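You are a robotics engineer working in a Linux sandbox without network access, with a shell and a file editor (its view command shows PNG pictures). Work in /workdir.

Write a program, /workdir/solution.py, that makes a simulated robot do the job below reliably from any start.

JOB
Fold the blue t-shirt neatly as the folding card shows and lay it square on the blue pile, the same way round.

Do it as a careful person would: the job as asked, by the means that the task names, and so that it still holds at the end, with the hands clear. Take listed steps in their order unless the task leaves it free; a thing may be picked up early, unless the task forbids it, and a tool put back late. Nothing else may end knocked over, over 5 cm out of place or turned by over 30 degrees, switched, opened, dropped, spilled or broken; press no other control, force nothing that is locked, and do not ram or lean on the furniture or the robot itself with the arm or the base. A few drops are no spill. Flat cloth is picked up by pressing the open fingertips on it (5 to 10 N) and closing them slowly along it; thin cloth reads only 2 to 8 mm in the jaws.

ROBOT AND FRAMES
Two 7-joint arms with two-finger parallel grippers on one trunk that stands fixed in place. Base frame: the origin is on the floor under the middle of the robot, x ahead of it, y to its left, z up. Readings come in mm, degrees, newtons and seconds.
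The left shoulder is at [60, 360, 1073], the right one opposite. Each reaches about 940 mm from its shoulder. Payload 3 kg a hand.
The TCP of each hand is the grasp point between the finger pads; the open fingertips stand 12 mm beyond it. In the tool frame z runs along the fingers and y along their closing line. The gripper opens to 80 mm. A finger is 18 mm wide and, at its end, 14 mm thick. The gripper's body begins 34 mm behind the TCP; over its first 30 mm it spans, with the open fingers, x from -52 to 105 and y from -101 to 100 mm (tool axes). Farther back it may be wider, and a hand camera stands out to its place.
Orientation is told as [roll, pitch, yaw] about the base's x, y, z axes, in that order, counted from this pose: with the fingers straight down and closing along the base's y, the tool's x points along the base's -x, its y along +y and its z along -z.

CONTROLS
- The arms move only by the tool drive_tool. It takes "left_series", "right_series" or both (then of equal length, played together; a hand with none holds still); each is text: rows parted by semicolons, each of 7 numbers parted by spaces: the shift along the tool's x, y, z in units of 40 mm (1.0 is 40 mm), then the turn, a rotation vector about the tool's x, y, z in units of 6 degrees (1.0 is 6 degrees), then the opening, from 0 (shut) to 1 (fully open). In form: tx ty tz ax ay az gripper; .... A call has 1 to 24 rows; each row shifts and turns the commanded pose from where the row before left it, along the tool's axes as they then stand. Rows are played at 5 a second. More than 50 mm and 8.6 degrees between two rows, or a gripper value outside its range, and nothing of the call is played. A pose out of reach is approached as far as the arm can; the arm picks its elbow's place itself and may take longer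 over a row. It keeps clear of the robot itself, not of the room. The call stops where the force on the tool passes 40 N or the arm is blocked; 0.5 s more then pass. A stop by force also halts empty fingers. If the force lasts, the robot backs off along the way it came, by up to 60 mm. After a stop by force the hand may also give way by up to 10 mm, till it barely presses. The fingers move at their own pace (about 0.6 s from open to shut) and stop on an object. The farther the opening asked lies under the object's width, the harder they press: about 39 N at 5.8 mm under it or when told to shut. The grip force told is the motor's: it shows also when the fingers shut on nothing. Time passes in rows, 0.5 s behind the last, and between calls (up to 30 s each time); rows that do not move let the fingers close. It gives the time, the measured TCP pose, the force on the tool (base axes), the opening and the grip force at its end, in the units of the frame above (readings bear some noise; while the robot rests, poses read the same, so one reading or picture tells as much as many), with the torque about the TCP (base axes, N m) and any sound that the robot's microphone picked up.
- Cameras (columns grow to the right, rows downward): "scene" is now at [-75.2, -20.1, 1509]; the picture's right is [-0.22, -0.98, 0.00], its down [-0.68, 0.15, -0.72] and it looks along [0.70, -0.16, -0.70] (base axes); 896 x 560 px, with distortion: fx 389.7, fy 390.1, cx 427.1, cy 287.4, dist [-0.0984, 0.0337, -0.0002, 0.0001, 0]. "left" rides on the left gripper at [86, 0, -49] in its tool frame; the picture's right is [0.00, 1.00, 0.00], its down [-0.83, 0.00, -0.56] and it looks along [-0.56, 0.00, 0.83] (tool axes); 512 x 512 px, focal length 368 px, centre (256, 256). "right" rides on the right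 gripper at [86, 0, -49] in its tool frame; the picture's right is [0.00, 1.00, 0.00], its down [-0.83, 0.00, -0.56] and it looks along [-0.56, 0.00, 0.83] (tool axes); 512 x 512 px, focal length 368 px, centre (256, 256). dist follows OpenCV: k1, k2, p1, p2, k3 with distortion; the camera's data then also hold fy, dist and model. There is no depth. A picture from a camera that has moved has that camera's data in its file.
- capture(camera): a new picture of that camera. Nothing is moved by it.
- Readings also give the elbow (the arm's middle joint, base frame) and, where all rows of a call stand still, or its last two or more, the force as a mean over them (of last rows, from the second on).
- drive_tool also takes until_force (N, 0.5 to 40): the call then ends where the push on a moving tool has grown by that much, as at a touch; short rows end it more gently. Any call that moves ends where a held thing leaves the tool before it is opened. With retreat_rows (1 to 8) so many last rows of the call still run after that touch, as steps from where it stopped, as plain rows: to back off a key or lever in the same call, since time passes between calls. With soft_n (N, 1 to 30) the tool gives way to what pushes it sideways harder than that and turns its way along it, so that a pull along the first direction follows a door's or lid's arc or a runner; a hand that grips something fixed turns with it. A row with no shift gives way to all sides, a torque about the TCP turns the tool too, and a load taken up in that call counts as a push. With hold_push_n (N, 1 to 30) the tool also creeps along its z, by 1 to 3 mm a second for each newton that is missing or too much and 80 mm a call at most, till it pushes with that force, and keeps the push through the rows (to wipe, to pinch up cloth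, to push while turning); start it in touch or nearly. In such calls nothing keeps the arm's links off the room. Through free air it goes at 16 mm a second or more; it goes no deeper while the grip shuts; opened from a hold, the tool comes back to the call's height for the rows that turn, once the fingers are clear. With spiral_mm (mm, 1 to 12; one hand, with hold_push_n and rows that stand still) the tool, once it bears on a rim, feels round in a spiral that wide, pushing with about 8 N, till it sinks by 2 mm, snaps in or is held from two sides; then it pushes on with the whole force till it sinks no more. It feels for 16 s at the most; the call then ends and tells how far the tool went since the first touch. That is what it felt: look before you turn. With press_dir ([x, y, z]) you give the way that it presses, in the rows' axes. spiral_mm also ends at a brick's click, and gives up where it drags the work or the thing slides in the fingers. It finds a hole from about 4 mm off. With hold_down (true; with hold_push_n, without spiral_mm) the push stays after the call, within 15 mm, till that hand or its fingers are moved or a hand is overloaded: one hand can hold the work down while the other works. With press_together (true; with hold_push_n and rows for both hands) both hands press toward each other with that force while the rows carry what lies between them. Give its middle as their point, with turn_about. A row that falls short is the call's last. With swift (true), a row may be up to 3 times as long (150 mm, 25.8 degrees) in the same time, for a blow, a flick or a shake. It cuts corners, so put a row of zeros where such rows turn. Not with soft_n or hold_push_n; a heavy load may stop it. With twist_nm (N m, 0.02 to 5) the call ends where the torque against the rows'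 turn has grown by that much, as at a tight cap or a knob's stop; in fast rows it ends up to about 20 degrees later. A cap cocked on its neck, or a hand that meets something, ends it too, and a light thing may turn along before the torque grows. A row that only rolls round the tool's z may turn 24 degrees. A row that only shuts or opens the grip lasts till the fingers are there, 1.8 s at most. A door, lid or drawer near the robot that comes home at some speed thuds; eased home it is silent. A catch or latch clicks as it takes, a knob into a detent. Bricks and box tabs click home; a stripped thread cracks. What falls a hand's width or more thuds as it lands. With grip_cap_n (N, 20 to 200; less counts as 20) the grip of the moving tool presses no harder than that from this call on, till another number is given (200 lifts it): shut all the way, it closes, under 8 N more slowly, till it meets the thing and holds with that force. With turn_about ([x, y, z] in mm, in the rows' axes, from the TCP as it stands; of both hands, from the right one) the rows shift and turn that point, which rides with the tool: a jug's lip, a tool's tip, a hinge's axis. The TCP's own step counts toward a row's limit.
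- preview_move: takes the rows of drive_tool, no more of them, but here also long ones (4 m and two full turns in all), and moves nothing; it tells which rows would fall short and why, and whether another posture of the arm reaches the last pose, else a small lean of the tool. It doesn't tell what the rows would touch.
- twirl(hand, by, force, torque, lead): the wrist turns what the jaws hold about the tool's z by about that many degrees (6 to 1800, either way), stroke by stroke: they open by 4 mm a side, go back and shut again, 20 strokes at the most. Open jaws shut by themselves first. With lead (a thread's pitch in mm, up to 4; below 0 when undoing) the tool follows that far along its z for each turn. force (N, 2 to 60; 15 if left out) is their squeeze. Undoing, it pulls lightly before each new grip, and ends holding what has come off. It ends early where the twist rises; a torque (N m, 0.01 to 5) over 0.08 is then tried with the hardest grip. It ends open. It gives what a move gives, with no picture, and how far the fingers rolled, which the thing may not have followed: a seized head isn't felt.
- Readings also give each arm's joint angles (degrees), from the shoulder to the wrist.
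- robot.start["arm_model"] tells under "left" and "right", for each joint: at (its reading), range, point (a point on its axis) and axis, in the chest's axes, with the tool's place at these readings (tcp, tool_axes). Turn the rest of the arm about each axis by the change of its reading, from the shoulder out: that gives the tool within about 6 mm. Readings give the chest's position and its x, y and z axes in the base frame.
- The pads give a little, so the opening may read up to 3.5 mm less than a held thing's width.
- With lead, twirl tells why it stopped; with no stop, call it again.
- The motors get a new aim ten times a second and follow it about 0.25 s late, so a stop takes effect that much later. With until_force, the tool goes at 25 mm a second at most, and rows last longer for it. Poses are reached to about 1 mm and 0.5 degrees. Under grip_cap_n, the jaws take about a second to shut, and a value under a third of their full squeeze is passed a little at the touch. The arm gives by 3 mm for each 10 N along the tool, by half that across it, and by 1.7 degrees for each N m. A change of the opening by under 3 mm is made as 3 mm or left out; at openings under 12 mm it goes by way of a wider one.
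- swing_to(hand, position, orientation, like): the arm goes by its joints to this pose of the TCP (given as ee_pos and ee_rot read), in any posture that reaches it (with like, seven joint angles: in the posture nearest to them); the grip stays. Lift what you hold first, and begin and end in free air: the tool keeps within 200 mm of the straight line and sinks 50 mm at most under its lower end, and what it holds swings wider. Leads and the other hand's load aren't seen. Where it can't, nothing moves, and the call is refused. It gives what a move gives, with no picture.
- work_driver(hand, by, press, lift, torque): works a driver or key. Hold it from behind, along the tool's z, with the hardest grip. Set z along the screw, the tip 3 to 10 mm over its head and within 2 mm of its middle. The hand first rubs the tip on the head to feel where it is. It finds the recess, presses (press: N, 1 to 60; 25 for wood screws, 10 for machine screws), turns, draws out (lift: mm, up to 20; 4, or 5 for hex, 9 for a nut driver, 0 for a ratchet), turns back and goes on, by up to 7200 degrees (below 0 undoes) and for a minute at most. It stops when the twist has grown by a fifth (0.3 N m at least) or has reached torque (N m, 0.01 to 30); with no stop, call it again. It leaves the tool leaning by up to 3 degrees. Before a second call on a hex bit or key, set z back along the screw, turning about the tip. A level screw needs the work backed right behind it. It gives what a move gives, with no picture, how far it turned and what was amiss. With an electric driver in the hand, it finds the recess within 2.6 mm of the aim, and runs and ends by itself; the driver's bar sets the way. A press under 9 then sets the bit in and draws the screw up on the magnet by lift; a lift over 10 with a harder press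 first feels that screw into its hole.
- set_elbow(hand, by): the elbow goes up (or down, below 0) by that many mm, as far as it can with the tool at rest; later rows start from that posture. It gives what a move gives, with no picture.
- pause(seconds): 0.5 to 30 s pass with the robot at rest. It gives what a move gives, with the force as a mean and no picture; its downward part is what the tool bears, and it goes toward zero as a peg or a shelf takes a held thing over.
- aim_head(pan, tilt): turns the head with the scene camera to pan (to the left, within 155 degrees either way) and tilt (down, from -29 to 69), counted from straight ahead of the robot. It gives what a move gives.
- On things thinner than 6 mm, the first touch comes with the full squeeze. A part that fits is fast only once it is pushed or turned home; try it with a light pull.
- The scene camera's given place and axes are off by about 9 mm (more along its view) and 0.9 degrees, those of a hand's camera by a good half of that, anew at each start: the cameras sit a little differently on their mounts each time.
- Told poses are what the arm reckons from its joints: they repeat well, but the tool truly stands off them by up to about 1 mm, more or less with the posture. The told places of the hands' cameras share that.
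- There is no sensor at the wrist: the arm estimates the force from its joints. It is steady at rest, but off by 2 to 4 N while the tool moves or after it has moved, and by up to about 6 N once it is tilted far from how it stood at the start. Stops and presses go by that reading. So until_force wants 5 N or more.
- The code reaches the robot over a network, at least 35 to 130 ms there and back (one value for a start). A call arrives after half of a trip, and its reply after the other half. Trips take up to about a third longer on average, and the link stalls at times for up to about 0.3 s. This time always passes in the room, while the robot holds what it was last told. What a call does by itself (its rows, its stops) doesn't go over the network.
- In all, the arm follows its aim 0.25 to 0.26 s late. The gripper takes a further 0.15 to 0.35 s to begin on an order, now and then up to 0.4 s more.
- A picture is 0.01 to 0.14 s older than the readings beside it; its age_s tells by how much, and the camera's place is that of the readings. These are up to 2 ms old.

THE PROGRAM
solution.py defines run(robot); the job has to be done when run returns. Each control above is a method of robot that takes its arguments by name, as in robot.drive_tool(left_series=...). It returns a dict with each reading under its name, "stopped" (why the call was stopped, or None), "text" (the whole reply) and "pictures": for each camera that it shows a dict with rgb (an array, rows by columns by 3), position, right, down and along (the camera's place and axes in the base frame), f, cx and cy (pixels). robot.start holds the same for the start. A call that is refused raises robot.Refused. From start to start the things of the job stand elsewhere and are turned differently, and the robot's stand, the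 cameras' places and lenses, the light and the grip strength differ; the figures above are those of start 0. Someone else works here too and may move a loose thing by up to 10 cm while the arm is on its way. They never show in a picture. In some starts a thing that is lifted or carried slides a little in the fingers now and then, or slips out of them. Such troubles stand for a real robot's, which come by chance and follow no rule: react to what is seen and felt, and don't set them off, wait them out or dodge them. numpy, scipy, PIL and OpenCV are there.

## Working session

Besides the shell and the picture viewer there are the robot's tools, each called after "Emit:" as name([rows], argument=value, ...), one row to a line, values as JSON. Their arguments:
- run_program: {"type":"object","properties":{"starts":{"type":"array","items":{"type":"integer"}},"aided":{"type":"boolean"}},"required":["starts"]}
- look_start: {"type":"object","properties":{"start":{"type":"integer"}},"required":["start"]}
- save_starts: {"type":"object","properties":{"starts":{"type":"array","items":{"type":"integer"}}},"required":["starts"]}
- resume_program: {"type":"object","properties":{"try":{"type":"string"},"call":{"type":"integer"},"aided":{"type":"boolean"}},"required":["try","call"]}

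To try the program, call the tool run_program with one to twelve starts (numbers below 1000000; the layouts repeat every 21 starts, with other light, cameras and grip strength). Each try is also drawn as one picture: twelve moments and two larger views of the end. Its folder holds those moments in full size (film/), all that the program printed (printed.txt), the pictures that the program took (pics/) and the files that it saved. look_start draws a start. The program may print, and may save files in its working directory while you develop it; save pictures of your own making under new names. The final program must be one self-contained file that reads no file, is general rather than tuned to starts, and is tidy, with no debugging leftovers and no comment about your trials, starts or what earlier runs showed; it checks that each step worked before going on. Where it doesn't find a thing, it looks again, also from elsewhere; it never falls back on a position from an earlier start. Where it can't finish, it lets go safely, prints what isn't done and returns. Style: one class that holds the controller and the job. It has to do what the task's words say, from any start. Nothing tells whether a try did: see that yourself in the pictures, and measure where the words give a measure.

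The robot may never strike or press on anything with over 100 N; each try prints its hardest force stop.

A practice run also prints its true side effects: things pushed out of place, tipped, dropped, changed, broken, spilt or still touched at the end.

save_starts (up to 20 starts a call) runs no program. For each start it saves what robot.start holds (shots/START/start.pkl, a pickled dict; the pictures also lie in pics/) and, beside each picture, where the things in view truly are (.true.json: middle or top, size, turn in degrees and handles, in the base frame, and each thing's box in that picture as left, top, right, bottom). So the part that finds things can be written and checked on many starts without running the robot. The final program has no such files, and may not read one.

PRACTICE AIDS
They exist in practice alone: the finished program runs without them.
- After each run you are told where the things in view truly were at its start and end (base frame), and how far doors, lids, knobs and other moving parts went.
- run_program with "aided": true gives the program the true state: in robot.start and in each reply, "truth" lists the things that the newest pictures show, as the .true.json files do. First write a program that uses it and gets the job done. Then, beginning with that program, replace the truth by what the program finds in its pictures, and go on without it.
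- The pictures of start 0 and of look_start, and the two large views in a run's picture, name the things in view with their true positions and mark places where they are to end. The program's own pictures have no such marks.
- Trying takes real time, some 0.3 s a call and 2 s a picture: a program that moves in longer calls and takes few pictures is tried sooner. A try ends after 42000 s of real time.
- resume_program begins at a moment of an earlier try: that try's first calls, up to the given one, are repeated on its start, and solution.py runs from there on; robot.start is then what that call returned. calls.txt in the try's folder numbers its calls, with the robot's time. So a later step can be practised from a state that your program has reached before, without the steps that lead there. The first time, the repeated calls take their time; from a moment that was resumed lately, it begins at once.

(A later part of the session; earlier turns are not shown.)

```bash
cd /workdir; sed -n 1,420p dev/final.py
```

```text
"""Fold the blue t-shirt as the card shows and lay it square on the blue pile.

Base frame, millimetres and degrees; azimuths count from straight ahead toward
the left. Only a strip along the table's front edge is within reach of both
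hands, so the shirt is worked on lying along that edge, hem to the left and
collar to the right, and the pile is slid over to receive it and then slid back.

A pose is (position, tool axes), a waypoint is (position, tool axes, opening),
and a box is (middle, azimuth, length, width).
"""
from contextlib import suppress

import cv2
import numpy as np
from scipy.interpolate import CubicHermiteSpline
from scipy.optimize import least_squares
from scipy.spatial.transform import Rotation

HANDS = ("left", "right")
SIDE = {"left": 1, "right": -1}
UP = np.array([0.0, 0.0, 1.0])

# The robot
FINGERS_DOWN = np.diag([-1.0, 1.0, -1.0])
FINGERTIP = 12.0
HALF_FINGER = 9.0
HALF_OPENING = 40.0
CAMERA_IN_TOOL = np.array([86.0, 0.0, -49.0])
CAMERA_AXIS = np.array([-0.5617, 0.0, 0.8274])
SHOULDER = np.array([60.0, 360.0, 1073.0])
WRIST_BACK, WRIST_ASIDE, WRIST_REACH = 207.0, 88.0, 708.0
ELBOW_UP = [0, 20, 0, 90, 0, 80, 0]

# The work
USUAL_TABLE = 740.0     # only where to begin feeling for the top
HEM_TO_CUFF = 545.0     # the side of the shirt, held straight
COLLAR_TO_FOLD = 368.0  # length of the folded shirt
WIDE_PINCH = 0.8        # an opening that gathers all layers
LEAST_SPAN = 152.0      # between two hands in line with the robot
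TWIST = 10.0            # inward turn of each hand, against a hanging shirt's splaying
TRIM_WIDTH = 267.0      # across the folded shirt, when it does not splay
SLIDE_FORCE = 14.0      # newtons on the pile's top


class ShirtFolder:
    """The controller and the job. A step that does not work out raises RuntimeError."""

    def __init__(self, robot):
        self.robot = robot
        self.state = dict(robot.start)
        self.aim = {h: self.measured(h) for h in HANDS}
        self.opening = {h: 1.0 for h in HANDS}
        self.mount = {h: np.zeros(6) for h in HANDS}
        self.table = USUAL_TABLE
        self.edge = None       # x of the table's front edge
        self.overview = None   # the head's picture
        self.heap = None       # outline of the crumpled shirt
        self.pile = None       # box of the pile as it stands
        self.home = None       # box of the pile before it is slid
        self.pile_face = None  # z of the pile's top as seen
        self.pile_top = None   # z of the bare pile's top as felt
        self.grasp = None      # each hand's place, axes and twist aloft on a fold that both hold

    def work(self):
        steps = (("find the shirt and the pile", self.get_ready),
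                 ("spread the shirt face down and fold one side in", self.spread_and_fold),
                 ("fold the other side in", self.fold_far_side),
                 ("bring the hem to the collar", self.fold_hem),
                 ("bring the pile within reach", self.fetch_pile),
                 ("lay the shirt square on the pile", self.lay_on_pile))
        laid = all(self.attempt(step, ", ".join(name for name, _ in steps[index:]))
                   for index, (_, step) in enumerate(steps))
        if self.home is not None and self.attempt(self.return_pile, "put the pile back in its place") and laid:
            self.attempt(self.finish, "leave the shirt smooth on the pile")

    def attempt(self, step, undone, again=True):
        """Do a step, once more if it broke off with the shirt in hand; else let go and tell what is left undone."""
        try:
            step()
            return True
        except (RuntimeError, ValueError, IndexError, cv2.error, self.robot.Refused) as trouble:
            in_hand = 0 in self.opening.values()
            self.withdraw()
            if in_hand and again:
                return self.attempt(step, undone, again=False)
            print(f"Not done: {undone} ({trouble}).")
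            return False

    # ------------------------------------------------------------ geometry

    @staticmethod
    def heading(azimuth):
        a = np.radians(azimuth)
        return np.array([np.cos(a), np.sin(a), 0.0])

    @staticmethod
    def azimuth(v):
        return float(np.degrees(np.arctan2(v[1], v[0])))

    def frame(self, azimuth):
        """Rows: the level direction of that azimuth, and the one to its left."""
        return np.array([self.heading(azimuth)[:2], self.heading(azimuth + 90)[:2]])

    def attitude(self, yaw, lean=0.0, toward=0.0):
        """Fingers down, turned by yaw, then leant toward an azimuth."""
        tilt = Rotation.from_rotvec(lean * self.heading(toward - 90), degrees=True)
        return (tilt * Rotation.from_euler("z", yaw, degrees=True)).as_matrix() @ FINGERS_DOWN

    def at(self, xy, height):
        return np.array([xy[0], xy[1], self.table + height])

    @staticmethod
    def overreach(hand, position, axes):
        """By how much the wrist would be too far from the shoulder."""
        arm = position - WRIST_BACK * axes[:, 2] - SHOULDER * [1, SIDE[hand], 1]
        along = arm @ axes[:, 2]
        aside = np.sqrt(arm @ arm - along ** 2) - WRIST_ASIDE
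        return np.hypot(along, aside) - WRIST_REACH

    def within_reach(self, hand, position, axes, toward=None, most=80, spare=0.0):
        """The axes, leant no further toward an azimuth (outward if None) than the reach calls for."""
        if toward is None:
            toward = self.azimuth(position - SHOULDER * [1, SIDE[hand], 1])
        degree = Rotation.from_rotvec(self.heading(toward - 90), degrees=True).as_matrix()
        for _ in range(most):
            miss = self.overreach(hand, position, axes)
            if miss <= -spare or self.overreach(hand, position, degree @ axes) > miss:
                break
            axes = degree @ axes
        return axes

    def pose(self, hand, position, yaw, lean, toward=None, spare=5.0):
        """A pose that leans toward an azimuth (outward if None) by that much, or by more if the reach needs it."""
        if toward is None:
            toward = self.azimuth(position - SHOULDER * [1, SIDE[hand], 1])
        axes = self.attitude(yaw, lean, toward)
        return position, self.within_reach(hand, position, axes, toward, int(80 - lean), spare)

    def level_grip(self, hand, xy, height, yaw, toward, lean=0, roll=0):
        """Fingertips at xy and that height over the table, leant toward an azimuth as far as the reach needs."""
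        rolled = Rotation.from_rotvec(roll * self.heading(toward), degrees=True).as_matrix()
        axes = rolled @ self.attitude(yaw, lean, toward)
        axes = self.within_reach(hand, self.at(xy, 20), axes, toward, most=int(21 - lean))
        fingers = axes[:, 2]
        return self.at(xy, height + HALF_FINGER * abs(fingers @ self.heading(toward))) - FINGERTIP * fingers, axes

    # -------------------------------------------------------------- motion

    def measured(self, hand):
        turn = Rotation.from_euler("xyz", self.state[hand + "_ee_rot"], degrees=True)
        return np.array(self.state[hand + "_ee_pos"], float), turn.as_matrix() @ FINGERS_DOWN

    def width(self, hand):
        return self.state[hand + "_grip_width"]

    def caught(self, hand):
        """How thick the cloth in the jaws would be without the squeeze."""
        return self.width(hand) + self.state[hand + "_grip_force"] / 45

    def miss(self, rows, index):
        """How far the hands stand from a row, a degree counting as two millimetres."""
        def off(now, row):
            twist = np.degrees(Rotation.from_matrix(now[1].T @ row[1]).magnitude())
            return max(np.linalg.norm(now[0] - row[0]), 2 * twist)
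        return max(off(self.measured(h), rows[h][index]) for h in rows)

    def send(self, rows, **options):
        """One call through rows of waypoints, counted from where the hands truly are."""
        for hand, waypoints in rows.items():
            position, axes = self.measured(hand)
            text = []
            for to, to_axes, opening in waypoints:
                shift = axes.T @ (to - position)
                turn = Rotation.from_matrix(axes.T @ to_axes).as_rotvec(degrees=True)
                if np.linalg.norm(shift) > 49.5 or np.linalg.norm(turn) > 8.5:
                    options["swift"] = True
                text.append(" ".join(f"{v:.4f}" for v in (*shift / 40, *turn / 6, opening)))
                position, axes = to, to_axes
            options[hand + "_series"] = "; ".join(text)
            self.aim[hand], self.opening[hand] = (position, axes), opening
        self.state.update(self.robot.drive_tool(**options))

    def play(self, rows, **options):
        """Drive through the rows, going on behind one that falls a little short.

        With options the hands may end elsewhere, as at a touch; they then stay there.
        """
        count, first = len(next(iter(rows.values()))), 0
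        while first < count:
            last = min(first + 24, count)
            self.send({h: r[first:last] for h, r in rows.items()}, **options)
            if options and (self.state["stopped"] or last == count):
                self.aim.update({h: self.measured(h) for h in rows})
                return
            if self.miss(rows, last - 1) > 12:
                last = 1 + min(range(first, last), key=lambda i: self.miss(rows, i))
                if self.state["stopped"] or self.miss(rows, last - 1) > 45:
                    self.aim.update({h: self.measured(h) for h in rows})
                    raise RuntimeError(f"a move was cut short: {self.state['stopped'] or 'out of reach'}")
            first = last

    def leg(self, start, goal, step, turn):
        """Rows, none longer than step and turn, that take the hands straight from one waypoint to the next."""
        for count in range(1, 200):
            rows, fine = {}, True
            for h, (position, axes, opening) in goal.items():
                spin = Rotation.from_matrix(start[h][1].T @ axes).as_rotvec()
                rows[h] = []
                last = start[h]
                for t in np.arange(1, count + 1) / count:
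                    p = start[h][0] + (position - start[h][0]) * t
                    a = self.within_reach(h, p, start[h][1] @ Rotation.from_rotvec(spin * t).as_matrix(), spare=-8)
                    fine &= np.linalg.norm(p - last[0]) <= step
                    fine &= np.degrees(Rotation.from_matrix(last[1].T @ a).magnitude()) <= turn
                    last = p, a, opening
                    rows[h].append(last)
            if fine:
                return rows
        raise RuntimeError("a move could not be planned")

    def move(self, step=120.0, turn=22.0, **ways):
        """Take the hands together through their waypoints; what a waypoint leaves out stays as it is."""
        options = {k: ways.pop(k) for k in list(ways) if k not in HANDS}
        ways = {h: w if isinstance(w, list) else [w] for h, w in ways.items()}
        rows = {h: [(*self.aim[h], self.opening[h])] for h in ways}
        for i in range(max(map(len, ways.values()))):
            now = {h: rows[h][-1] for h in ways}
            points = {h: (*way[min(i, len(way) - 1)], None, None, None) for h, way in ways.items()}
            goal = {h: [old if new is None else np.asarray(new, float) for old, new in zip(now[h], points[h])]
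                    for h in ways}
            for h, more in self.leg(now, goal, step, turn).items():
                rows[h] += more
        self.play({h: r[1:] for h, r in rows.items()}, **options)

    def carry(self, poses, **pace):
        """Carry the shirt through poses of both hands, and check that they still hold it."""
        self.move(**{h: [pose[h] for pose in poses] for h in HANDS}, **pace)
        if min(self.width(h) for h in HANDS) <= 1.0:
            raise RuntimeError("the shirt slipped out of the fingers")

    def relax(self, hand):
        """Bring an elbow that has wandered aside back up."""
        if abs(self.state[hand + "_joint angles"][2]) > 24:
            with suppress(self.robot.Refused):
                self.state.update(self.robot.swing_to(hand=hand, position=list(self.state[hand + "_ee_pos"]),
                                                      orientation=list(self.state[hand + "_ee_rot"]), like=ELBOW_UP))
                self.aim[hand] = self.measured(hand)

    def pinch(self, grips, opening, least, force=6, rows=1, step=120):
        """Press the open fingertips on the cloth and close them along it; open again if too little is caught."""
        self.move(step=step, **{h: [(p + 40 * UP, axes, opening), (p + 8 * UP,), (p,)]
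                                for h, (p, axes) in grips.items()})
        self.play({h: [(*self.aim[h], opening)] * 2 for h in grips}, hold_push_n=force)
        closing = np.linspace(opening, 0, rows + 1)[1:]
        self.play({h: [(*self.aim[h], gap) for gap in closing] for h in grips}, hold_push_n=force)
        if self.state["stopped"] or any(self.width(h) > 14 for h in grips):
            self.play({h: [(*self.aim[h], 0)] for h in grips}, hold_push_n=force)
        self.play({h: [(self.aim[h][0] + 5 * UP, self.aim[h][1], 0)] * 2 for h in grips}, grip_cap_n=20)
        if all(least < self.caught(h) < 15 for h in grips):
            return True
        self.play({h: [(*self.aim[h], opening)] for h in grips}, grip_cap_n=200)
        self.move(step=45, **{h: (self.aim[h][0] + 36 * UP,) for h in grips})
        return False

    def let_go(self, opening, outward=0.0, sweep=0.0):
        """Open, stroke the edge that stood in the jaws flat toward an azimuth, and rise."""
        self.play({h: [(*self.aim[h], opening)] for h in HANDS}, grip_cap_n=200)
        way = [share * sweep * self.heading(outward) + rise * UP
               for share, rise in ((0.5, 0), (1, 2), (1.3, 24), (1.3, 70), (1.3, 115))]
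        self.move(step=49, **{h: [(self.aim[h][0] + shift,) for shift in way] for h in HANDS})

    def park(self):
        self.move(**{h: ((400, 620 * SIDE[h], 1100), self.attitude(0), 1.0) for h in HANDS})

    def part_hands(self):
        self.move(step=80, left=(self.aim["left"][0] + (-20, 160, 90),), right=(self.aim["right"][0] + (0, -160, 90),))
        self.move(left=((500, 450, 1100), self.attitude(-80)),
                  right=(self.aim["right"][0] + (60, -120, 60), self.attitude(45)))
        self.relax("right")

    def clear_pile(self):
        self.move(left=((500, 450, 1100), self.attitude(-80)),
                  right=(self.at(self.pile[0] - (30, 100), 300), self.attitude(90)))
        self.relax("right")

    def withdraw(self):
        """Set down what the hands hold, open them and raise them clear."""
        self.aim = {h: self.measured(h) for h in HANDS}
        held = {h: self.aim[h][0] for h in HANDS if self.opening[h] == 0}
        with suppress(RuntimeError, self.robot.Refused):
            if held:
                x, _, z = np.min(list(held.values()), axis=0)
                shift = np.array([np.clip(x, self.edge + 60, self.edge + 200) - x, 0, 0])
                drop = max(z - self.table - 70, 0) * UP
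                self.move(step=45, turn=8, until_force=15,
                          **{h: [(p + shift,), (p + shift - drop,)] for h, p in held.items()})
        with suppress(RuntimeError, self.robot.Refused):
            self.play({h: [(*self.aim[h], max(self.opening[h], 0.65))] for h in HANDS}, grip_cap_n=200)
            self.move(step=45, **{h: (self.at(p, max(p[2] - self.table, 200)),) for h, (p, _) in self.aim.items()})
            if held:
                self.part_hands()

    # -------------------------------------------------------------- vision

    @staticmethod
    def shifted(picture, mount):
        """The picture with its camera moved and turned in its own axes."""
        axes = np.array([picture["right"], picture["down"], picture["along"]], float)
        right, down, along = Rotation.from_rotvec(mount[3:], degrees=True).as_matrix() @ axes
        return {**picture, "position": picture["position"] + mount[:3] @ axes,
                "right": right, "down": down, "along": along}

    @staticmethod
    def project(picture, points):
        d = np.asarray(points, float) - picture["position"]
        depth = np.maximum(d @ picture["along"], 1e-3)
        x = np.clip(d @ picture["right"] / depth, -2, 2)
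        y = np.clip(d @ picture["down"] / depth, -2, 2)
        k1, k2, p1, p2, k3 = picture.get("dist", np.zeros(5))
        r2 = x * x + y * y
        radial = 1 + r2 * (k1 + r2 * (k2 + r2 * k3))
        u = x * radial + 2 * p1 * x * y + p2 * (r2 + 2 * x * x)
        v = y * radial + 2 * p2 * x * y + p1 * (r2 + 2 * y * y)
        return np.stack([picture["cx"] + picture["f"] * u,
                         picture["cy"] + picture.get("fy", picture["f"]) * v], -1).astype(np.float32)

    def look(self, camera):
        """A new picture, with its mount corrected and the part that fingers hide marked."""
        picture = self.robot.capture(camera=camera)["pictures"][camera]
        picture = self.shifted(picture, self.mount.get(camera, np.zeros(6)))
        free = np.ones(picture["rgb"].shape[:2], np.uint8)
        if camera in HANDS:
            position, axes = self.measured(camera)
            gap = self.width(camera) / 2
            for sign in (1, -1):
                finger = [(x, sign * y, z) for x in (-14, 13) for y in (gap - 5, gap + 30) for z in (-30, 14)]
                corners = self.project(picture, position + np.array(finger) @ axes.T)
                cv2.fillConvexPoly(free, cv2.convexHull(corners.astype(np.int32)), 0)
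        picture["free"] = free
        return picture

    def camera_pose(self, hand, target, distance, axes):
        """The tool pose whose camera looks at the target from that distance."""
        for _ in range(30):
            position = target - axes @ (distance * CAMERA_AXIS + CAMERA_IN_TOOL)
            axes = self.within_reach(hand, position, axes, most=2, spare=10)
        return position, axes

    @staticmethod
    def blue(picture):
        """Above 0 where the picture shows blue cloth, whatever the colour cast."""
        colour = cv2.GaussianBlur(picture["rgb"].astype(np.float32), (0, 0), 0.8)
        tone = (colour[..., 2] - colour[..., 0]) / (colour[..., 2] + colour[..., 0] + 25)
        light = picture["rgb"].sum(2, dtype=np.float32)
        ground = np.percentile(tone[light > np.percentile(light, 70)], 15)
        rich = tone[(tone > ground + 0.15) & (light > 100)]
        return tone - ground - (0.45 * (np.median(rich) - ground) if len(rich) > 300 else 0.2)

    @staticmethod
    def brightness(picture):
        return np.log(picture["rgb"].sum(2, dtype=np.float32) + 30)

    @staticmethod
    def grid(centre, half, cell=1.0):
        """Points of a level plane; rows run along x, columns along y."""
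        x = centre[0] + np.arange(-half[0], half[0], cell)
        y = centre[1] + np.arange(-half[1], half[1], cell)
        return np.stack([*np.meshgrid(x, y, indexing="ij"), np.full((len(x), len(y)), centre[2])], -1)

    def outlines(self, pictures, centre, half, cell=1.0, least=15000):
        """Outlines of the blue things in a level plane, largest first, each spot judged from the steepest view."""
        plane = self.grid(centre, half, cell)
        best = np.zeros(plane.shape[:2], np.float32)
        mask = np.zeros(plane.shape[:2], np.uint8)
        for picture in pictures:
            pixels = self.project(picture, plane)
            ray = picture["position"] - plane
            steep = ray[..., 2] / np.linalg.norm(ray, axis=-1)
            steep *= cv2.remap(picture["free"], pixels, None, cv2.INTER_NEAREST)
            shown = cv2.remap(self.blue(picture), pixels, None, cv2.INTER_LINEAR, borderMode=cv2.BORDER_REPLICATE)
            mask = np.where(steep > best, shown > 0, mask).astype(np.uint8)
            best = np.maximum(best, steep)
        mask = cv2.morphologyEx(mask, cv2.MORPH_OPEN, np.ones((3, 3), np.uint8))
        found = cv2.findContours(mask, cv2.RETR_EXTERNAL, cv2.CHAIN_APPROX_NONE)[0]
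        found = sorted(found, key=cv2.contourArea, reverse=True)
        return [plane[c[:, 0, 1], c[:, 0, 0], :2] for c in found if cv2.contourArea(c) * cell ** 2 > least]

    @staticmethod
    def middle(outline):
        m = cv2.moments(outline.astype(np.float32))
        return np.array([m["m10"], m["m01"]]) / m["m00"]

    def farthest(self, outline, azimuth):
        reach = outline @ self.heading(azimuth)[:2]
        return outline[reach > reach.max() - 1.5].mean(0)

    def box(self, outline):
        """The smallest box round an outline, its length running away from the robot."""
        turn = (cv2.minAreaRect(outline.astype(np.float32))[2] + 45) % 90 - 45
        local = outline @ self.frame(turn).T
        return (local.max(0) + local.min(0)) / 2 @ self.frame(turn), turn, *np.ptp(local, axis=0)

    def squareness(self, outline):
        return cv2.contourArea(outline.astype(np.float32)) / np.prod(self.box(outline)[2:])

    @staticmethod
    def profile(outline, sign, step=5.0):
        """Points along the near (-1) or far (1) side of an outline, from right to left."""
        y = np.arange(outline[:, 1].min() + step, outline[:, 1].max() - step, step)
        return np.array([(sign * (sign * outline[abs(outline[:, 1] - v) <= 3, 0]).max(), v) for v in y])

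    @staticmethod
    def line(points):
        """The first coordinate where the second is 0, and the slope, of the line that most points lie on."""
        x, y = np.transpose(points)
        return least_squares(lambda k: k[0] + k[1] * y - x, np.polyfit(y, x, 1)[::-1], loss="cauchy", f_scale=3).x

    def track(self, pictures, centre):
        """Pixels of the same bits of cloth in all pictures, NaN where one is not seen."""
        half, patch, search = 170, 14, 34
```

```bash
cd /workdir; sed -n 420,700p dev/final.py
```

```text
        half, patch, search = 170, 14, 34
        plane = self.grid(centre, (half, half))
        maps = [self.project(p, plane) for p in pictures]
        views = []
        for picture, pixels in zip(pictures, maps):
            grey = cv2.GaussianBlur(cv2.remap(self.brightness(picture), pixels, None, cv2.INTER_LINEAR), (0, 0), 0.9)
            grey -= cv2.GaussianBlur(grey, (0, 0), 4)
            views.append(grey / np.sqrt(cv2.GaussianBlur(grey * grey, (0, 0), 5) + 1e-5))
        cloth = cv2.remap(self.blue(pictures[0]), maps[0], None, cv2.INTER_LINEAR) > 0
        edge = patch + search
        tracks = []
        for i in range(edge, 2 * half - edge, 8):
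            for j in range(edge, 2 * half - edge, 8):
                if not cloth[i - 8:i + 9, j - 8:j + 9].all():
                    continue
                sample = views[0][i - patch:i + patch + 1, j - patch:j + patch + 1]
                seen = [maps[0][i, j]]
                for view, pixels in zip(views[1:], maps[1:]):
                    spot = self.match(view[i - edge:i + edge + 1, j - edge:j + edge + 1], sample)
                    if spot is None:
                        seen.append((np.nan, np.nan))
                    else:
                        (a, b), (da, db) = np.divmod(spot + (i - search, j - search), 1)
                        cell = pixels[int(a):int(a) + 2, int(b):int(b) + 2]
                        seen.append(np.einsum("a,b,abk->k", (1 - da, da), (1 - db, db), cell))
                tracks.append(seen)
        tracks = np.array(tracks, float).reshape(-1, len(pictures), 2)
        return tracks[np.isfinite(tracks[..., 0]).sum(1) >= min(3, len(pictures))]

    @staticmethod
    def match(area, sample):
        """Where the sample lies in the area, if that is beyond doubt."""
        s = cv2.matchTemplate(area, sample, cv2.TM_CCOEFF_NORMED)
        a, b = np.unravel_index(s.argmax(), s.shape)
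        if not (0 < a < len(s) - 1 and 0 < b < len(s) - 1) or s[a, b] < 0.45:
            return None
        best = s[a, b]
        da = (s[a + 1, b] - s[a - 1, b]) / (2 * (2 * best - s[a + 1, b] - s[a - 1, b]) + 1e-9)
        db = (s[a, b + 1] - s[a, b - 1]) / (2 * (2 * best - s[a, b + 1] - s[a, b - 1]) + 1e-9)
        s[max(a - 3, 0):a + 4, max(b - 3, 0):b + 4] = 0
        return np.array([a + da, b + db]) if s.max() < 0.8 * best else None

    @staticmethod
    def triangulate(pictures, tracks):
        """The points that the tracks show, and by how many pixels each sight misses its point."""
        seen = np.isfinite(tracks[..., 0])
        origins = np.array([p["position"] for p in pictures])
        rays = np.stack([np.c_[(np.nan_to_num(tracks[:, k]) - (p["cx"], p["cy"])) / p["f"], np.ones(len(tracks))]
                         @ np.array([p["right"], p["down"], p["along"]]) for k, p in enumerate(pictures)], 1)
        rays /= np.linalg.norm(rays, axis=2, keepdims=True)
        across = (np.eye(3) - rays[..., :, None] * rays[..., None, :]) * seen[..., None, None]
        points = np.linalg.solve(across.sum(1), np.einsum("nkij,kj->ni", across, origins)[..., None])[..., 0]
        sight = points[:, None] - origins
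        miss = np.einsum("nkij,nkj->nki", across, sight) / np.linalg.norm(sight, axis=2, keepdims=True)
        return points, miss[seen] * pictures[0]["f"]

    def fit_mount(self, pictures, centre):
        """The shift of a hand camera on its mount that makes its pictures agree."""
        tracks = self.track(pictures, centre)
        if len(tracks) < 20:
            return None

        def misses(mount):
            miss = self.triangulate([self.shifted(p, mount) for p in pictures], tracks)[1]
            soft = miss / (1 + (miss ** 2).sum(1, keepdims=True)) ** 0.4
            return np.r_[soft.ravel() / 0.7, mount / (5, 5, 5, 0.5, 0.5, 0.5)]

        return least_squares(misses, np.zeros(6)).x

    # ------------------------------------------------------ finding things

    def get_ready(self):
        for aside in (150, 120, 90):
            self.survey()
            if self.calibrate() and self.find_front_edge() and self.feel_table(aside):
                return
        raise RuntimeError("the shirt and the table could not be made out from near")

    def survey(self):
        """Find the shirt and the pile roughly, from the head, turning it if need be."""
        self.park()
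        for pan in (None, -15, -35, 5):
            if pan is not None:
                self.state.update(self.robot.aim_head(pan=pan, tilt=45))
            self.overview = self.look("scene")
            things = self.outlines([self.overview], self.at((750, -200), 20), (400, 950), 3.0, 25000)
            if len(things) >= 2:
                pile = max(things, key=self.squareness)
                self.pile = self.box(pile)
                self.heap = next(thing for thing in things if thing is not pile)
                return
        raise RuntimeError("the shirt and the pile were not both found")

    def calibrate(self):
        """Look at the shirt from several sides to learn how the hand cameras sit."""
        middle = self.middle(self.heap)
        spots = {h: self.at(middle + (-25, 170 * SIDE[h] + 20), 25) for h in HANDS}
        pictures = {h: [] for h in HANDS}
        for yaw, lean, distance, ahead in ((0, -22, 270, 0), (-60, 0, 250, 0), (0, 10, 330, 0),
                                           (0, -10, 220, -50), (70, 0, 270, -20)):
            axes = self.attitude(yaw, lean)
            self.move(**{h: [self.camera_pose(h, spots[h] + (ahead, 0, 0), distance, axes), ()] for h in HANDS})
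            for h in HANDS:
                pictures[h].append(self.look(h))
        for h in HANDS:
            mount = self.fit_mount(pictures[h], spots[h])
            if mount is None:
                return False
            self.mount[h] += mount
        return True

    def find_front_edge(self):
        """Outline the heap from near, and find the table's edge: the strongest straight step from dark to light."""
        y = self.middle(self.heap)[1]
        near = self.heap[:, 0].min()
        spots = {h: self.at((near, y + 190 * SIDE[h]), 0) for h in HANDS}
        self.move(**{h: [self.camera_pose(h, spots[h], 380, self.attitude(0, -30)), ()] for h in HANDS})
        pictures = [self.look(h) for h in HANDS]
        things = self.outlines([*pictures, self.overview], self.at((near + 130, y), 12), (220, 340))
        if not things:
            return False
        self.heap = things[0]
        edges = []
        for picture, spot in zip(pictures, spots.values()):
            plane = self.grid(spot - (90, 0, 0), (130, 150))
            pixels = self.project(picture, plane)
            light = cv2.GaussianBlur(cv2.remap(self.brightness(picture), pixels, None, cv2.INTER_LINEAR), (9, 3), 0)
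            cloth = cv2.remap(self.blue(picture), pixels, None, cv2.INTER_LINEAR) > 0
            rise = (light[6:] - light[:-6]) * (cv2.dilate(cloth.astype(np.uint8), np.ones((13, 5)))[3:-3] == 0)
            edges.append(plane[3 + np.percentile(rise, 40, axis=1).argmax(), 0, 0])
        if np.ptp(edges) >= 30:
            return False
        self.edge = np.mean(edges)
        return True

    def feel_table(self, aside):
        """Touch the table that far to the left of the heap to learn its height; False if nothing is there."""
        spot = (self.edge + 90, self.heap[:, 1].max() + aside)
        self.move(left=[(self.at(spot, 160), self.attitude(0)), (self.at(spot, 36),)])
        self.move(left=(self.at(spot, -11),), step=1, turn=8, until_force=6)
        felt = bool(self.state["stopped"])
        if felt:
            self.table = self.measured("left")[0][2] - FINGERTIP
        self.move(left=(self.at(spot, 160),))
        return felt

    def find_tip(self, hand, xy, height, azimuth):
        """The tip of cloth that points toward an azimuth near a spot; NaN if there is none."""
        things = self.outlines([self.look(hand)], self.at(xy, height), (45, 45), least=500)
        return self.farthest(things[0], azimuth) if things else np.full(2, np.nan)

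    def find_side(self):
        """The topmost hem corner, the tip of the cuff on the same side, and how the heap is turned; or None."""
        near = self.profile(self.heap, -1)
        near = near[near[:, 1] < near[-1, 1] - 110]
        notch = np.argmax(near[4:, 0] - near[:-4, 0])
        turn = -np.degrees(np.arctan(self.line(near[notch + 6:])[1]))
        rough = self.farthest(self.heap[self.heap[:, 1] > near[-1, 1]], turn + 12), near[notch] + (0, 8)
        poses = (self.camera_pose("left", self.at(rough[0] - (25, 10), 10), 230, self.attitude(-70, 12, 70)),
                 self.camera_pose("right", self.at(rough[1] + (10, -10), 10), 230, self.attitude(0, -25)))
        self.move(**{h: [pose, ()] for h, pose in zip(HANDS, poses)})
        tips = self.find_tip("left", rough[0], 15, turn + 12), self.find_tip("right", rough[1], 10, turn + 135)
        return (*tips, turn) if np.abs(np.subtract(tips, rough)).max() < 40 else None

    def view_shirt(self, height, spots, least, most):
        """The shirt's outline at a height, seen from over two spots in y; its extents must lie within the limits."""
        axes = self.attitude(0, -8)
        right, left = self.pile[0][1] + self.pile[3] / 2 + 25, 480
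        centre = self.at((self.edge + 220, (right + left) / 2), height)
        for ahead, aside in ((30, 0), (80, 40), (0, -40)):
            eyes = [self.at((self.edge + ahead, y + aside), 440) for y in spots]
            self.move(**{h: [(eye - axes @ CAMERA_IN_TOOL, axes, 1.0), ()] for h, eye in zip(HANDS, eyes)})
            for h in HANDS:
                self.relax(h)
            things = self.outlines([self.look(h) for h in HANDS], centre, (320, (left - right) / 2))
            if things and (least < np.ptp(things[0], axis=0)).all() and (np.ptp(things[0], axis=0) < most).all():
                return things[0]
        raise RuntimeError("the shirt does not lie as the last step should have left it")

    def find_pile(self):
        """Look straight down on the pile, anew if it is not where it was expected; give its outline."""
        axes = self.attitude(90, 22, -90)
        for _ in range(4):
            pictures = []
            for back in (85, 15):
                eye = self.at(self.pile[0] - (back, 20), 475)
                self.move(right=[(eye - axes @ CAMERA_IN_TOOL, axes, 1.0), ()])
                pictures.insert(0, self.look("right"))
            centre = self.at(self.pile[0], 40)
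            tracks = self.track(pictures, centre)
            if len(tracks) > 3:
                centre[2] = np.median(self.triangulate(pictures, tracks)[0][:, 2])
            self.pile_face = centre[2]
            things = self.outlines(pictures[:1], centre, (270, 220), least=50000)
            if not things:
                self.survey()
                continue
            self.pile = self.box(things[0])
            if np.linalg.norm(self.pile[0] - centre[:2]) < 35:
                return things[0]
        raise RuntimeError("the pile was not found")

    # --------------------------- spread face down; sides and sleeves in

    def spread_and_fold(self):
        self.take_side()
        self.spread()
        self.fold_near_side()

    def take_side(self):
        """Pinch the hem corner and the cuff that belong to one side of the shirt."""
        opening = 0.38
        for deeper in (0, 0, 2, 4, 4):
            side = self.find_side()
            if side is not None:
                corner, cuff, turn = side
                out, left = self.frame(turn)
                for yaw in turn + np.arange(-105, -50, 5):
                    hem = self.level_grip("left", corner - (8 + deeper) * out - 22 * left, 8, yaw, yaw)
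                    if self.overreach("left", *hem) < 1:
                        break
                sleeve = self.level_grip("right", cuff + (9 + deeper) * out - 24 * left, 3.5, turn - 15, turn - 15)
                grips = {"left": hem, "right": sleeve}
                self.move(**{h: [(p + 40 * UP, axes, opening), ()] for h, (p, axes) in grips.items()})
                moved = np.linalg.norm(self.find_tip("right", cuff, 10, turn + 135) - cuff)
                if moved < 15 and self.pinch(grips, opening, 2.3):
                    return
                self.move(**{h: (self.aim[h][0] + 120 * UP,) for h in HANDS})
            self.survey()
            self.find_front_edge()
        raise RuntimeError("the hem corner and the cuff could not be picked up")

    def side_pose(self, x, height, lean, skew=0.0):
        """The cuff at that x and height, the hem corner farther out by the skew."""
        span = np.sqrt(HEM_TO_CUFF ** 2 - skew ** 2)
        y = 290 - 0.2 * min(height, 540)
        return {"left": self.pose("left", self.at((x + skew, y), height), -90, lean, 0, spare=10),
                "right": self.pose("right", self.at((x, y - span), height), 90, lean, 0, spare=10)}

    def spread(self):
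        """Lift the shirt by its side and lay it face down, from the far side toward the robot."""
        spine = max(self.edge + 165, 725)
        first = {h: (self.aim[h][0] + 90 * UP,) for h in HANDS}
        half = {"left": self.pose("left", self.at((700, 190), 350), -80, 15),
                "right": self.pose("right", self.at((640, -250), 370), 50, 15)}
        self.carry([first, half] + [self.side_pose(640, 750, 45)] * 3, step=80)
        swing_out = [(700, 740, 47), (760, 725, 52), (815, 700, 57), (860, 650, 60), (890, 585, 60), (895, 520, 58)]
        turn_back = [(853, 465, 55, 52), (spine + 71, 405, 50, 106)]
        lay = [(spine - 329 + height, height, height / 8, 106) for height in (330, 255, 180, 110)]
        settle = [(spine - 284, 60, 3, 106), (spine - 332, 36, 0, 106)]
        self.carry([self.side_pose(*point) for point in swing_out + turn_back + lay + settle], step=140)

    def fold_near_side(self):
        """Carry the side that is held over the back, the cuff in a wider arc than the hem corner."""
        def on_arc(hand, angle, radius, height, turn):
            xy = self.aim[hand][0][:2] + (radius * (1 - np.cos(angle)), 0)
            return self.at(xy, 28 + height * np.sin(angle)), self.attitude(turn * angle / np.pi - 90 * SIDE[hand])

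        self.carry([{"left": on_arc("left", angle, 84, 55, 0), "right": on_arc("right", angle, 206, 148, 35)}
                    for angle in np.radians((40, 70, 105, 145, 180))], step=70)
        self.let_go(0.3)

    def take_folded_side(self):
        """Pinch the folded near side at the hem and at the shoulder."""
        opening = 0.45
        for deeper in (0, 3, 6):
            side = self.profile(self.view_shirt(6, (190, -200), (250, 580), (520, 760)), -1, 2)
            x, slope = self.line(side[30:-10])
            along = side[side[:, 0] < x + slope * side[:, 1] + 12]
            ends = {"left": along[-1, 1] - 22 - deeper, "right": along[0, 1] + 22 + deeper}
            if not 520 < ends["left"] - ends["right"] < 680:
                continue
            inward = HALF_OPENING * opening - 4 + deeper
            spots = {h: (side[abs(side[:, 1] - y) < 10, 0].min() + inward, y) for h, y in ends.items()}
            if self.pinch({h: self.level_grip(h, spots[h], 8, -90 * SIDE[h], 0) for h in HANDS}, opening, 3):
                return
        raise RuntimeError("the shirt did not come to lie spread, with one side folded in")

    def fold_far_side(self):
        """Lift the shirt by its folded side, draw the far side flat, and lay the body down over it.
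```

```bash
cd /workdir; sed -n 700,952p dev/final.py
```

```text
        The shoulders are left a little narrower than the hem, because they splay when the shirt hangs.
        """
        self.take_folded_side()
        left, right = (self.aim[h][0] for h in HANDS)
        span, middle = np.linalg.norm(left - right), (left[1] + right[1]) / 2
        goal, taut = 312 - span / 2, 38

        def both(x, height, lean, y, stretch, sag=0.0, lead=0.0):
            """The held edge, stretched by that much; its hem end lower by the sag and farther out by the lead."""
            ends = {h: self.at((x, y + SIDE[h] * (span + stretch) / 2), height) for h in HANDS}
            ends["left"] += (lead, 0, -sag)
            return {h: self.pose(h, ends[h], -90 * SIDE[h], lean, 0, spare=10) for h in HANDS}

        peel = [(left[0] + 10, 70, 0, middle, 5), (left[0] + 110, 240, 15, middle, 15),
                (800, 440, 40, (middle + goal) / 2, 25), (870, 530, 55, goal, taut)]
        self.carry([both(*point) for point in peel], step=70)
        draw = [(885, 520, 55, 0), (self.edge + 96, 380, 30, 10)] + [(self.edge - 55, 257, 10, 10)] * 2
        self.carry([both(x, height, lean, goal, taut, sag) for x, height, lean, sag in draw], step=45, turn=12)
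        lay = [(0, 249, taut, 10), (0.3, 225, taut, 10), (0.57, 165, taut, 0), (0.81, 92, taut, 0), (0.94, 45, 24, 0)]
        lay += [(1, 26, 12, 0)] * 2
        self.carry([both(self.edge + 228 * share, height, 0, goal, stretch, sag, 20 * share)
                    for share, height, stretch, sag in lay], step=52, turn=12)
        self.let_go(0.3, 0, 30)

    # ------------------------------------------------ hem up to the collar

    def take_across(self, middle, turn, width, inset, thickness, twist, roll=0.0):
        """Pinch all layers at two spots on a line that runs away from the robot.

        The near hand pinches first and then leans back, to make room for the far arm.
        """
        half = max(width / 2 - inset, LEAST_SPAN / 2)
        offsets = {"left": half - min(2 * half - LEAST_SPAN, 14), "right": -half}
        far, near = (middle + offsets[h] * self.heading(turn)[:2] for h in HANDS)
        lean = np.degrees(np.arcsin(np.clip((near[0] - 470) / 287, 0.38, 0.62)))

        def grip(hand, xy, height, lean=0):
            return self.level_grip(hand, xy, height, turn - 180 * (hand == "left"), turn, lean, roll)

        def take(hand, pose):
            if not any(self.pinch({hand: pose}, WIDE_PINCH, least, force=8, rows=4, step=49)
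                       for least in (6.6, 5.4, 3.4)):
                raise RuntimeError("the layers of the shirt could not be picked up together")

        first = grip("right", near, thickness, lean - twist)
        self.move(left=(self.at(far + (-70, 260), 260), self.attitude(-110), WIDE_PINCH),
                  right=[(first[0] + (0, -120, 220), None, WIDE_PINCH), (first[0] + 90 * UP, first[1])])
        take("right", first)
        held = {"left": grip("left", far, thickness), "right": grip("right", near, thickness + 6, lean)}
        spot, axes = held["left"]
        self.move(step=80, right=held["right"], left=[(spot + (-15, 130, 150), axes), (spot + 70 * UP,)])
        take("left", held["left"])
        back = Rotation.from_euler("zx", (-turn, -roll), degrees=True).as_matrix()
        self.grasp = {h: (np.array([offsets[h], 0, 0]), back @ held[h][1], twist * (h == "left")) for h in HANDS}

    def fold_pose(self, middle, turn, tilts, aloft):
        """Both hands on a fold whose middle is given, turned about the vertical and each tilted about the fold.

        As the shirt comes aloft (0 to 1), the far hand twists inward.
        """
        spin = Rotation.from_euler("z", turn, degrees=True).as_matrix()
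        poses = {}
        for h, tilt in zip(HANDS, tilts):
            offset, axes, twist = self.grasp[h]
            axes = spin @ Rotation.from_euler("yx", (twist * aloft, -tilt), degrees=True).as_matrix() @ axes
            tips = middle + spin @ offset
            axes = self.within_reach(h, tips - FINGERTIP * axes[:, 2], axes, spare=8)
            poses[h] = tips - FINGERTIP * axes[:, 2], axes
        return poses

    def fold_hem(self):
        """Lift the shirt across its middle, so that the hem comes to the collar, and lay it face down."""
        outline = self.view_shirt(10, (230, -150), (235, 620), (340, 740))
        near, far = self.profile(outline, -1), self.profile(outline, 1)
        y = outline[:, 1].min() + COLLAR_TO_FOLD
        turn = -np.degrees(np.arctan(self.line((near + far)[16:84] / 2)[1]))
        here = abs(near[:, 1] - y) < 60
        sides = np.median(near[here, 0]), np.median(far[here, 0])
        x = np.mean(sides)
        self.take_across(np.array([x, y]), turn, np.ptp(sides), inset=42, thickness=4, twist=TWIST)

        def both(x, y, height, turn, aloft):
            tilt = aloft * np.interp(y, (100, 330), (14, 27))
            return self.fold_pose(self.at((x, y), height), turn, (tilt, -tilt), aloft)

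        lane, skew, pace, limit = max(self.edge + 124, 660), 14, 72, 380
        lift = ((x, y, 55, turn, 0.4), (x, y, 190, turn, 1), (x, y + 30, 290, 0, 1),
                (lane, limit - 4 * pace, 395, 0, 1))
        self.carry([both(*point) for point in lift], step=50)
        swing_out = [(limit - k * pace, 398, skew * (1 - k / 4), 1) for k in (3, 2, 1, 0)]
        turn_back = [(limit + 1, 368, skew, 1), (limit - 14, 326, skew, 1)]
        lay = [(332 - 210 * t, 284 - 189 * t, skew * (1 - t), 1 - 0.1 * t) for t in np.linspace(0, 1, 6)]
        settle = [(85, 65, 0, 0.55), (58, 40, 0, 0.25)] + [(40, 25, 0, 0)] * 2
        self.carry([both(lane, *point) for point in swing_out + turn_back + lay + settle], step=140)
        self.let_go(0.65, -90, 43)

    # ---------------------------------------- turn it over, on to the pile

    def fetch_pile(self):
        """Press on the pile's top and slide it to where both hands reach over it.

        Its middle must stay borne by the table, so it is turned toward the left arm instead of drawn closer.
        """
        self.part_hands()
        if self.middle(self.find_pile())[0] > self.pile[0][0]:
            raise RuntimeError("the pile's collar does not point away from the robot")
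        self.home = self.pile
        goal, turn = np.array([self.edge + 110, -245]), 20
        for _ in range(4):
            start, top = self.pile[0], self.pile_face + FINGERTIP - self.table
            self.move(right=[(self.at(start, top + 70), self.attitude(45), 1.0), (self.at(start, top + 20),)])
            self.move(right=(self.at(start, top - 25),), step=3, turn=8, until_force=6)
            self.pile_top = self.measured("right")[0][2] - FINGERTIP
            for share in (0.55, 1):
                self.play({"right": [(*self.aim["right"], 1.0)] * 2}, hold_push_n=share * SLIDE_FORCE)
            shift, swing = np.array([*(1.02 * (goal - start)), 0]), turn - self.pile[1]
            way = [(self.aim["right"][0] + t * shift, self.attitude(45 + t * swing))
                   for t in (0.005, 0.02, 0.045, 0.08, 0.125, 1)]
            self.move(right=way, step=26, turn=8, hold_push_n=SLIDE_FORCE)
            self.pile = self.aim["right"][0][:2], *self.pile[1:]
            self.move(step=45, right=(self.aim["right"][0] + 90 * UP,))
            self.find_pile()
            out, left = self.pile[0] - goal
            if -12 < out < 20 and abs(left) < 22 and abs(self.pile[1] - turn) < 7:
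                return
        raise RuntimeError("the pile could not be brought within reach")

    def take_packet(self):
        """Pinch the folded shirt at the fold that lies opposite its collar; give that fold's middle and turn."""
        outline = self.view_shirt(14, (290, 0), (235, 300), (360, 420))
        end = outline[abs(outline[:, 1] - outline[:, 1].min() - 55) < 25, 0]
        middle = (end.min() + end.max()) / 2
        sides = np.median(end[end < middle]), np.median(end[end > middle])
        x = np.mean(sides)
        fold = outline[(abs(outline[:, 0] - x) < 100) & (outline[:, 1] < outline[:, 1].min() + 80)]
        y, slope = self.line((fold - (x, 0))[:, ::-1])
        turn = np.degrees(np.arctan(slope))
        spot = np.array([x, y + HALF_OPENING * WIDE_PINCH - 18])
        splay = np.ptp(outline[abs(outline[:, 1] - outline[:, 1].min() - 120) < 12, 0]) - TRIM_WIDTH
        twist = TWIST + np.clip(splay / 10, -0.5, 2)
        self.take_across(spot, turn, np.ptp(sides), inset=46, thickness=7, twist=twist, roll=6)
        return spot, turn

    def lay_on_pile(self):
        """Lift the folded shirt, swing it round and lay it face up on the pile, collar first."""
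        spot, turn = self.take_packet()
        lift = ((0, 60, 0.4), (30, 190, 1), (50, 300, 1), (50, 380, 1))
        self.carry([self.fold_pose(self.at(spot + (0, y), height), turn, (14 * aloft, -14 * aloft), aloft)
                    for y, height, aloft in lift], step=45)

        aside = 1 + max(self.pile[3] - self.home[3], 0) / 2
        centre = np.array([*self.pile[0], self.pile_top]) + aside * self.heading(self.pile[1] + 90)
        along, across = self.heading(self.pile[1]), self.pile[1] + 85
        start, over = self.at(spot + (0, 50), 380), centre + 90 * along + 390 * UP
        swing_round = ((0, 0.2, 0.25, -10), (0.1, 0.7, 0.5, -5), (0.3, 1, 0.75, 0), (0.6, 1, 1, 5), (1, 1, 1, 10))
        self.carry([self.fold_pose(start + (over - start) * (gone, gone, risen), turn + (across - turn) * swung,
                                   (14 + 18 * gone, tilt), 1)
                    for gone, risen, swung, tilt in swing_round], step=45, turn=12)

        # Each point: the way along the pile from its middle, the height over it, and the tilt of each hand.
        end = -139
        swing_out = [(s, 380 + (212 - s) / 8, 28 + s / 16, 10 + s / 16) for s in (130, 170, 212)] + [(204, 355, 40, 20)]
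        lay = [(184 + (end - 134) * t, 320 - 250 * t, 40 - 28 * t, 15 - 3 * t * t) for t in np.linspace(0, 1, 7)]
        settle = [(end + 18, 38, 12, 12)] + [(end, 24, 12, 12)] * 2
        self.carry([self.fold_pose(centre + s * along + height * UP, across, tilts, min(1, height / 200))
                    for s, height, *tilts in swing_out + lay + settle], step=140)
        self.let_go(0.65, across + 90, 43)
        self.check_stack()
        self.pat((0, 55, 110))

    def check_stack(self):
        """The shirt must lie on the pile and reach no farther beyond it than the card allows."""
        pile, bare = self.pile, self.pile_face
        self.clear_pile()
        beyond = np.abs((self.find_pile() - pile[0]) @ self.frame(pile[1]).T).max(0) - np.array(pile[2:]) / 2
        if self.pile_face < bare + 10 or beyond.max() > 28:
            raise RuntimeError("the shirt does not lie within the pile's edges")
        self.pile = pile

    def pat(self, places):
        """Press the shirt flat with the open fingertips, right across it at these places along the pile."""
        centre, turn = self.pile[:2]
        along, left = self.frame(turn)
        height = self.pile_top - self.table + 9
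        self.move(right=(self.at(centre - 60 * along, 250), self.attitude(turn), 1.0))
        self.relax("right")
        for lane, order in ((65, 1), (24, -1), (-24, 1), (-65, -1)):
            way = []
            for place in places[::order]:
                p, axes = self.level_grip("right", centre + place * along + lane * left, height, turn, turn)
                way += [(p + 50 * UP, axes), (p + 8 * UP,), (p,), (p,), (p + 50 * UP,)]
            with suppress(RuntimeError):  # a thick spot only ends its lane
                self.move(right=way, step=100)
            self.move(right=(self.at(self.aim["right"][0], height + 70),))

    def push_pile(self, face, depth, goal, turn):
        """Push the pile along a curve to a place and turn, the open fingertips bearing low on one of its sides.

        face is the way of the push counted from the pile's azimuth, depth the pile's extent that way.
        """
        lean = 14
        start, distance = self.pile[0], np.linalg.norm(goal - self.pile[0])
        tangents = [distance * self.heading(azimuth + face)[:2] for azimuth in (self.pile[1], turn)]
        curve = CubicHermiteSpline((0, 1), (start, goal), tangents)

        def behind(t, gap=0.0, height=0.0):
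            azimuth = self.azimuth(curve(t, 1))
            axes = self.attitude(azimuth - 2 * face, lean, azimuth)
            tips = self.at(curve(t), height + 1.5 + HALF_FINGER * np.sin(np.radians(lean)))
            tips -= (depth / 2 + HALF_FINGER + gap) * self.heading(azimuth)
            return tips - FINGERTIP * axes[:, 2], axes, 1.0

        self.move(right=[behind(0, 32, height) for height in (150, 40, 12, 12)])
        self.move(right=[behind(0, 26), behind(0, 12)], step=15)
        way = [behind(t) for t in (0, *np.linspace(8 / distance, 1, 2 + int(distance / 28)))]
        with suppress(RuntimeError):  # a push that jams is taken up again from where the pile then stands
            self.move(right=way, step=30)
        gone = np.linalg.norm(self.measured("right")[0] - way[0][0]) / np.linalg.norm(way[-1][0] - way[0][0])
        t = min(gone, 1)
        self.pile = curve(t), *self.pile[1:]
        self.move(right=[behind(t, 30, 4), behind(t, 45, 150)], step=60)

    def return_pile(self):
        """Steer the pile back to where it was found, and make up what is missing by straight pushes."""
        self.clear_pile()
        centre, turn, length, width = self.home
        for _ in range(5):
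            along, left = self.frame(self.pile[1])
            out, right = np.array([along, -left]) @ (centre - self.pile[0])
            if right > 250:
                self.push_pile(-90, width, centre, turn)
            elif right > 20:
                self.push_pile(-90, width, self.pile[0] - right * left, self.pile[1])
            elif out > 20:
                self.push_pile(0, length, self.pile[0] + out * along, self.pile[1])
            else:
                break
            self.find_pile()
        if np.linalg.norm(centre - self.pile[0]) > 40:
            raise RuntimeError("the pile is not back in its place")

    def finish(self):
        """Smooth the half of the shirt that the table did not bear before, look once more and take the hands away."""
        self.pat((-165, -110, -55))
        self.find_pile()
        self.park()
        if max(np.subtract(self.pile[2:], self.home[2:])) > 35:
            raise RuntimeError("the shirt stands out over the pile")


def run(robot):
    ShirtFolder(robot).work()
```

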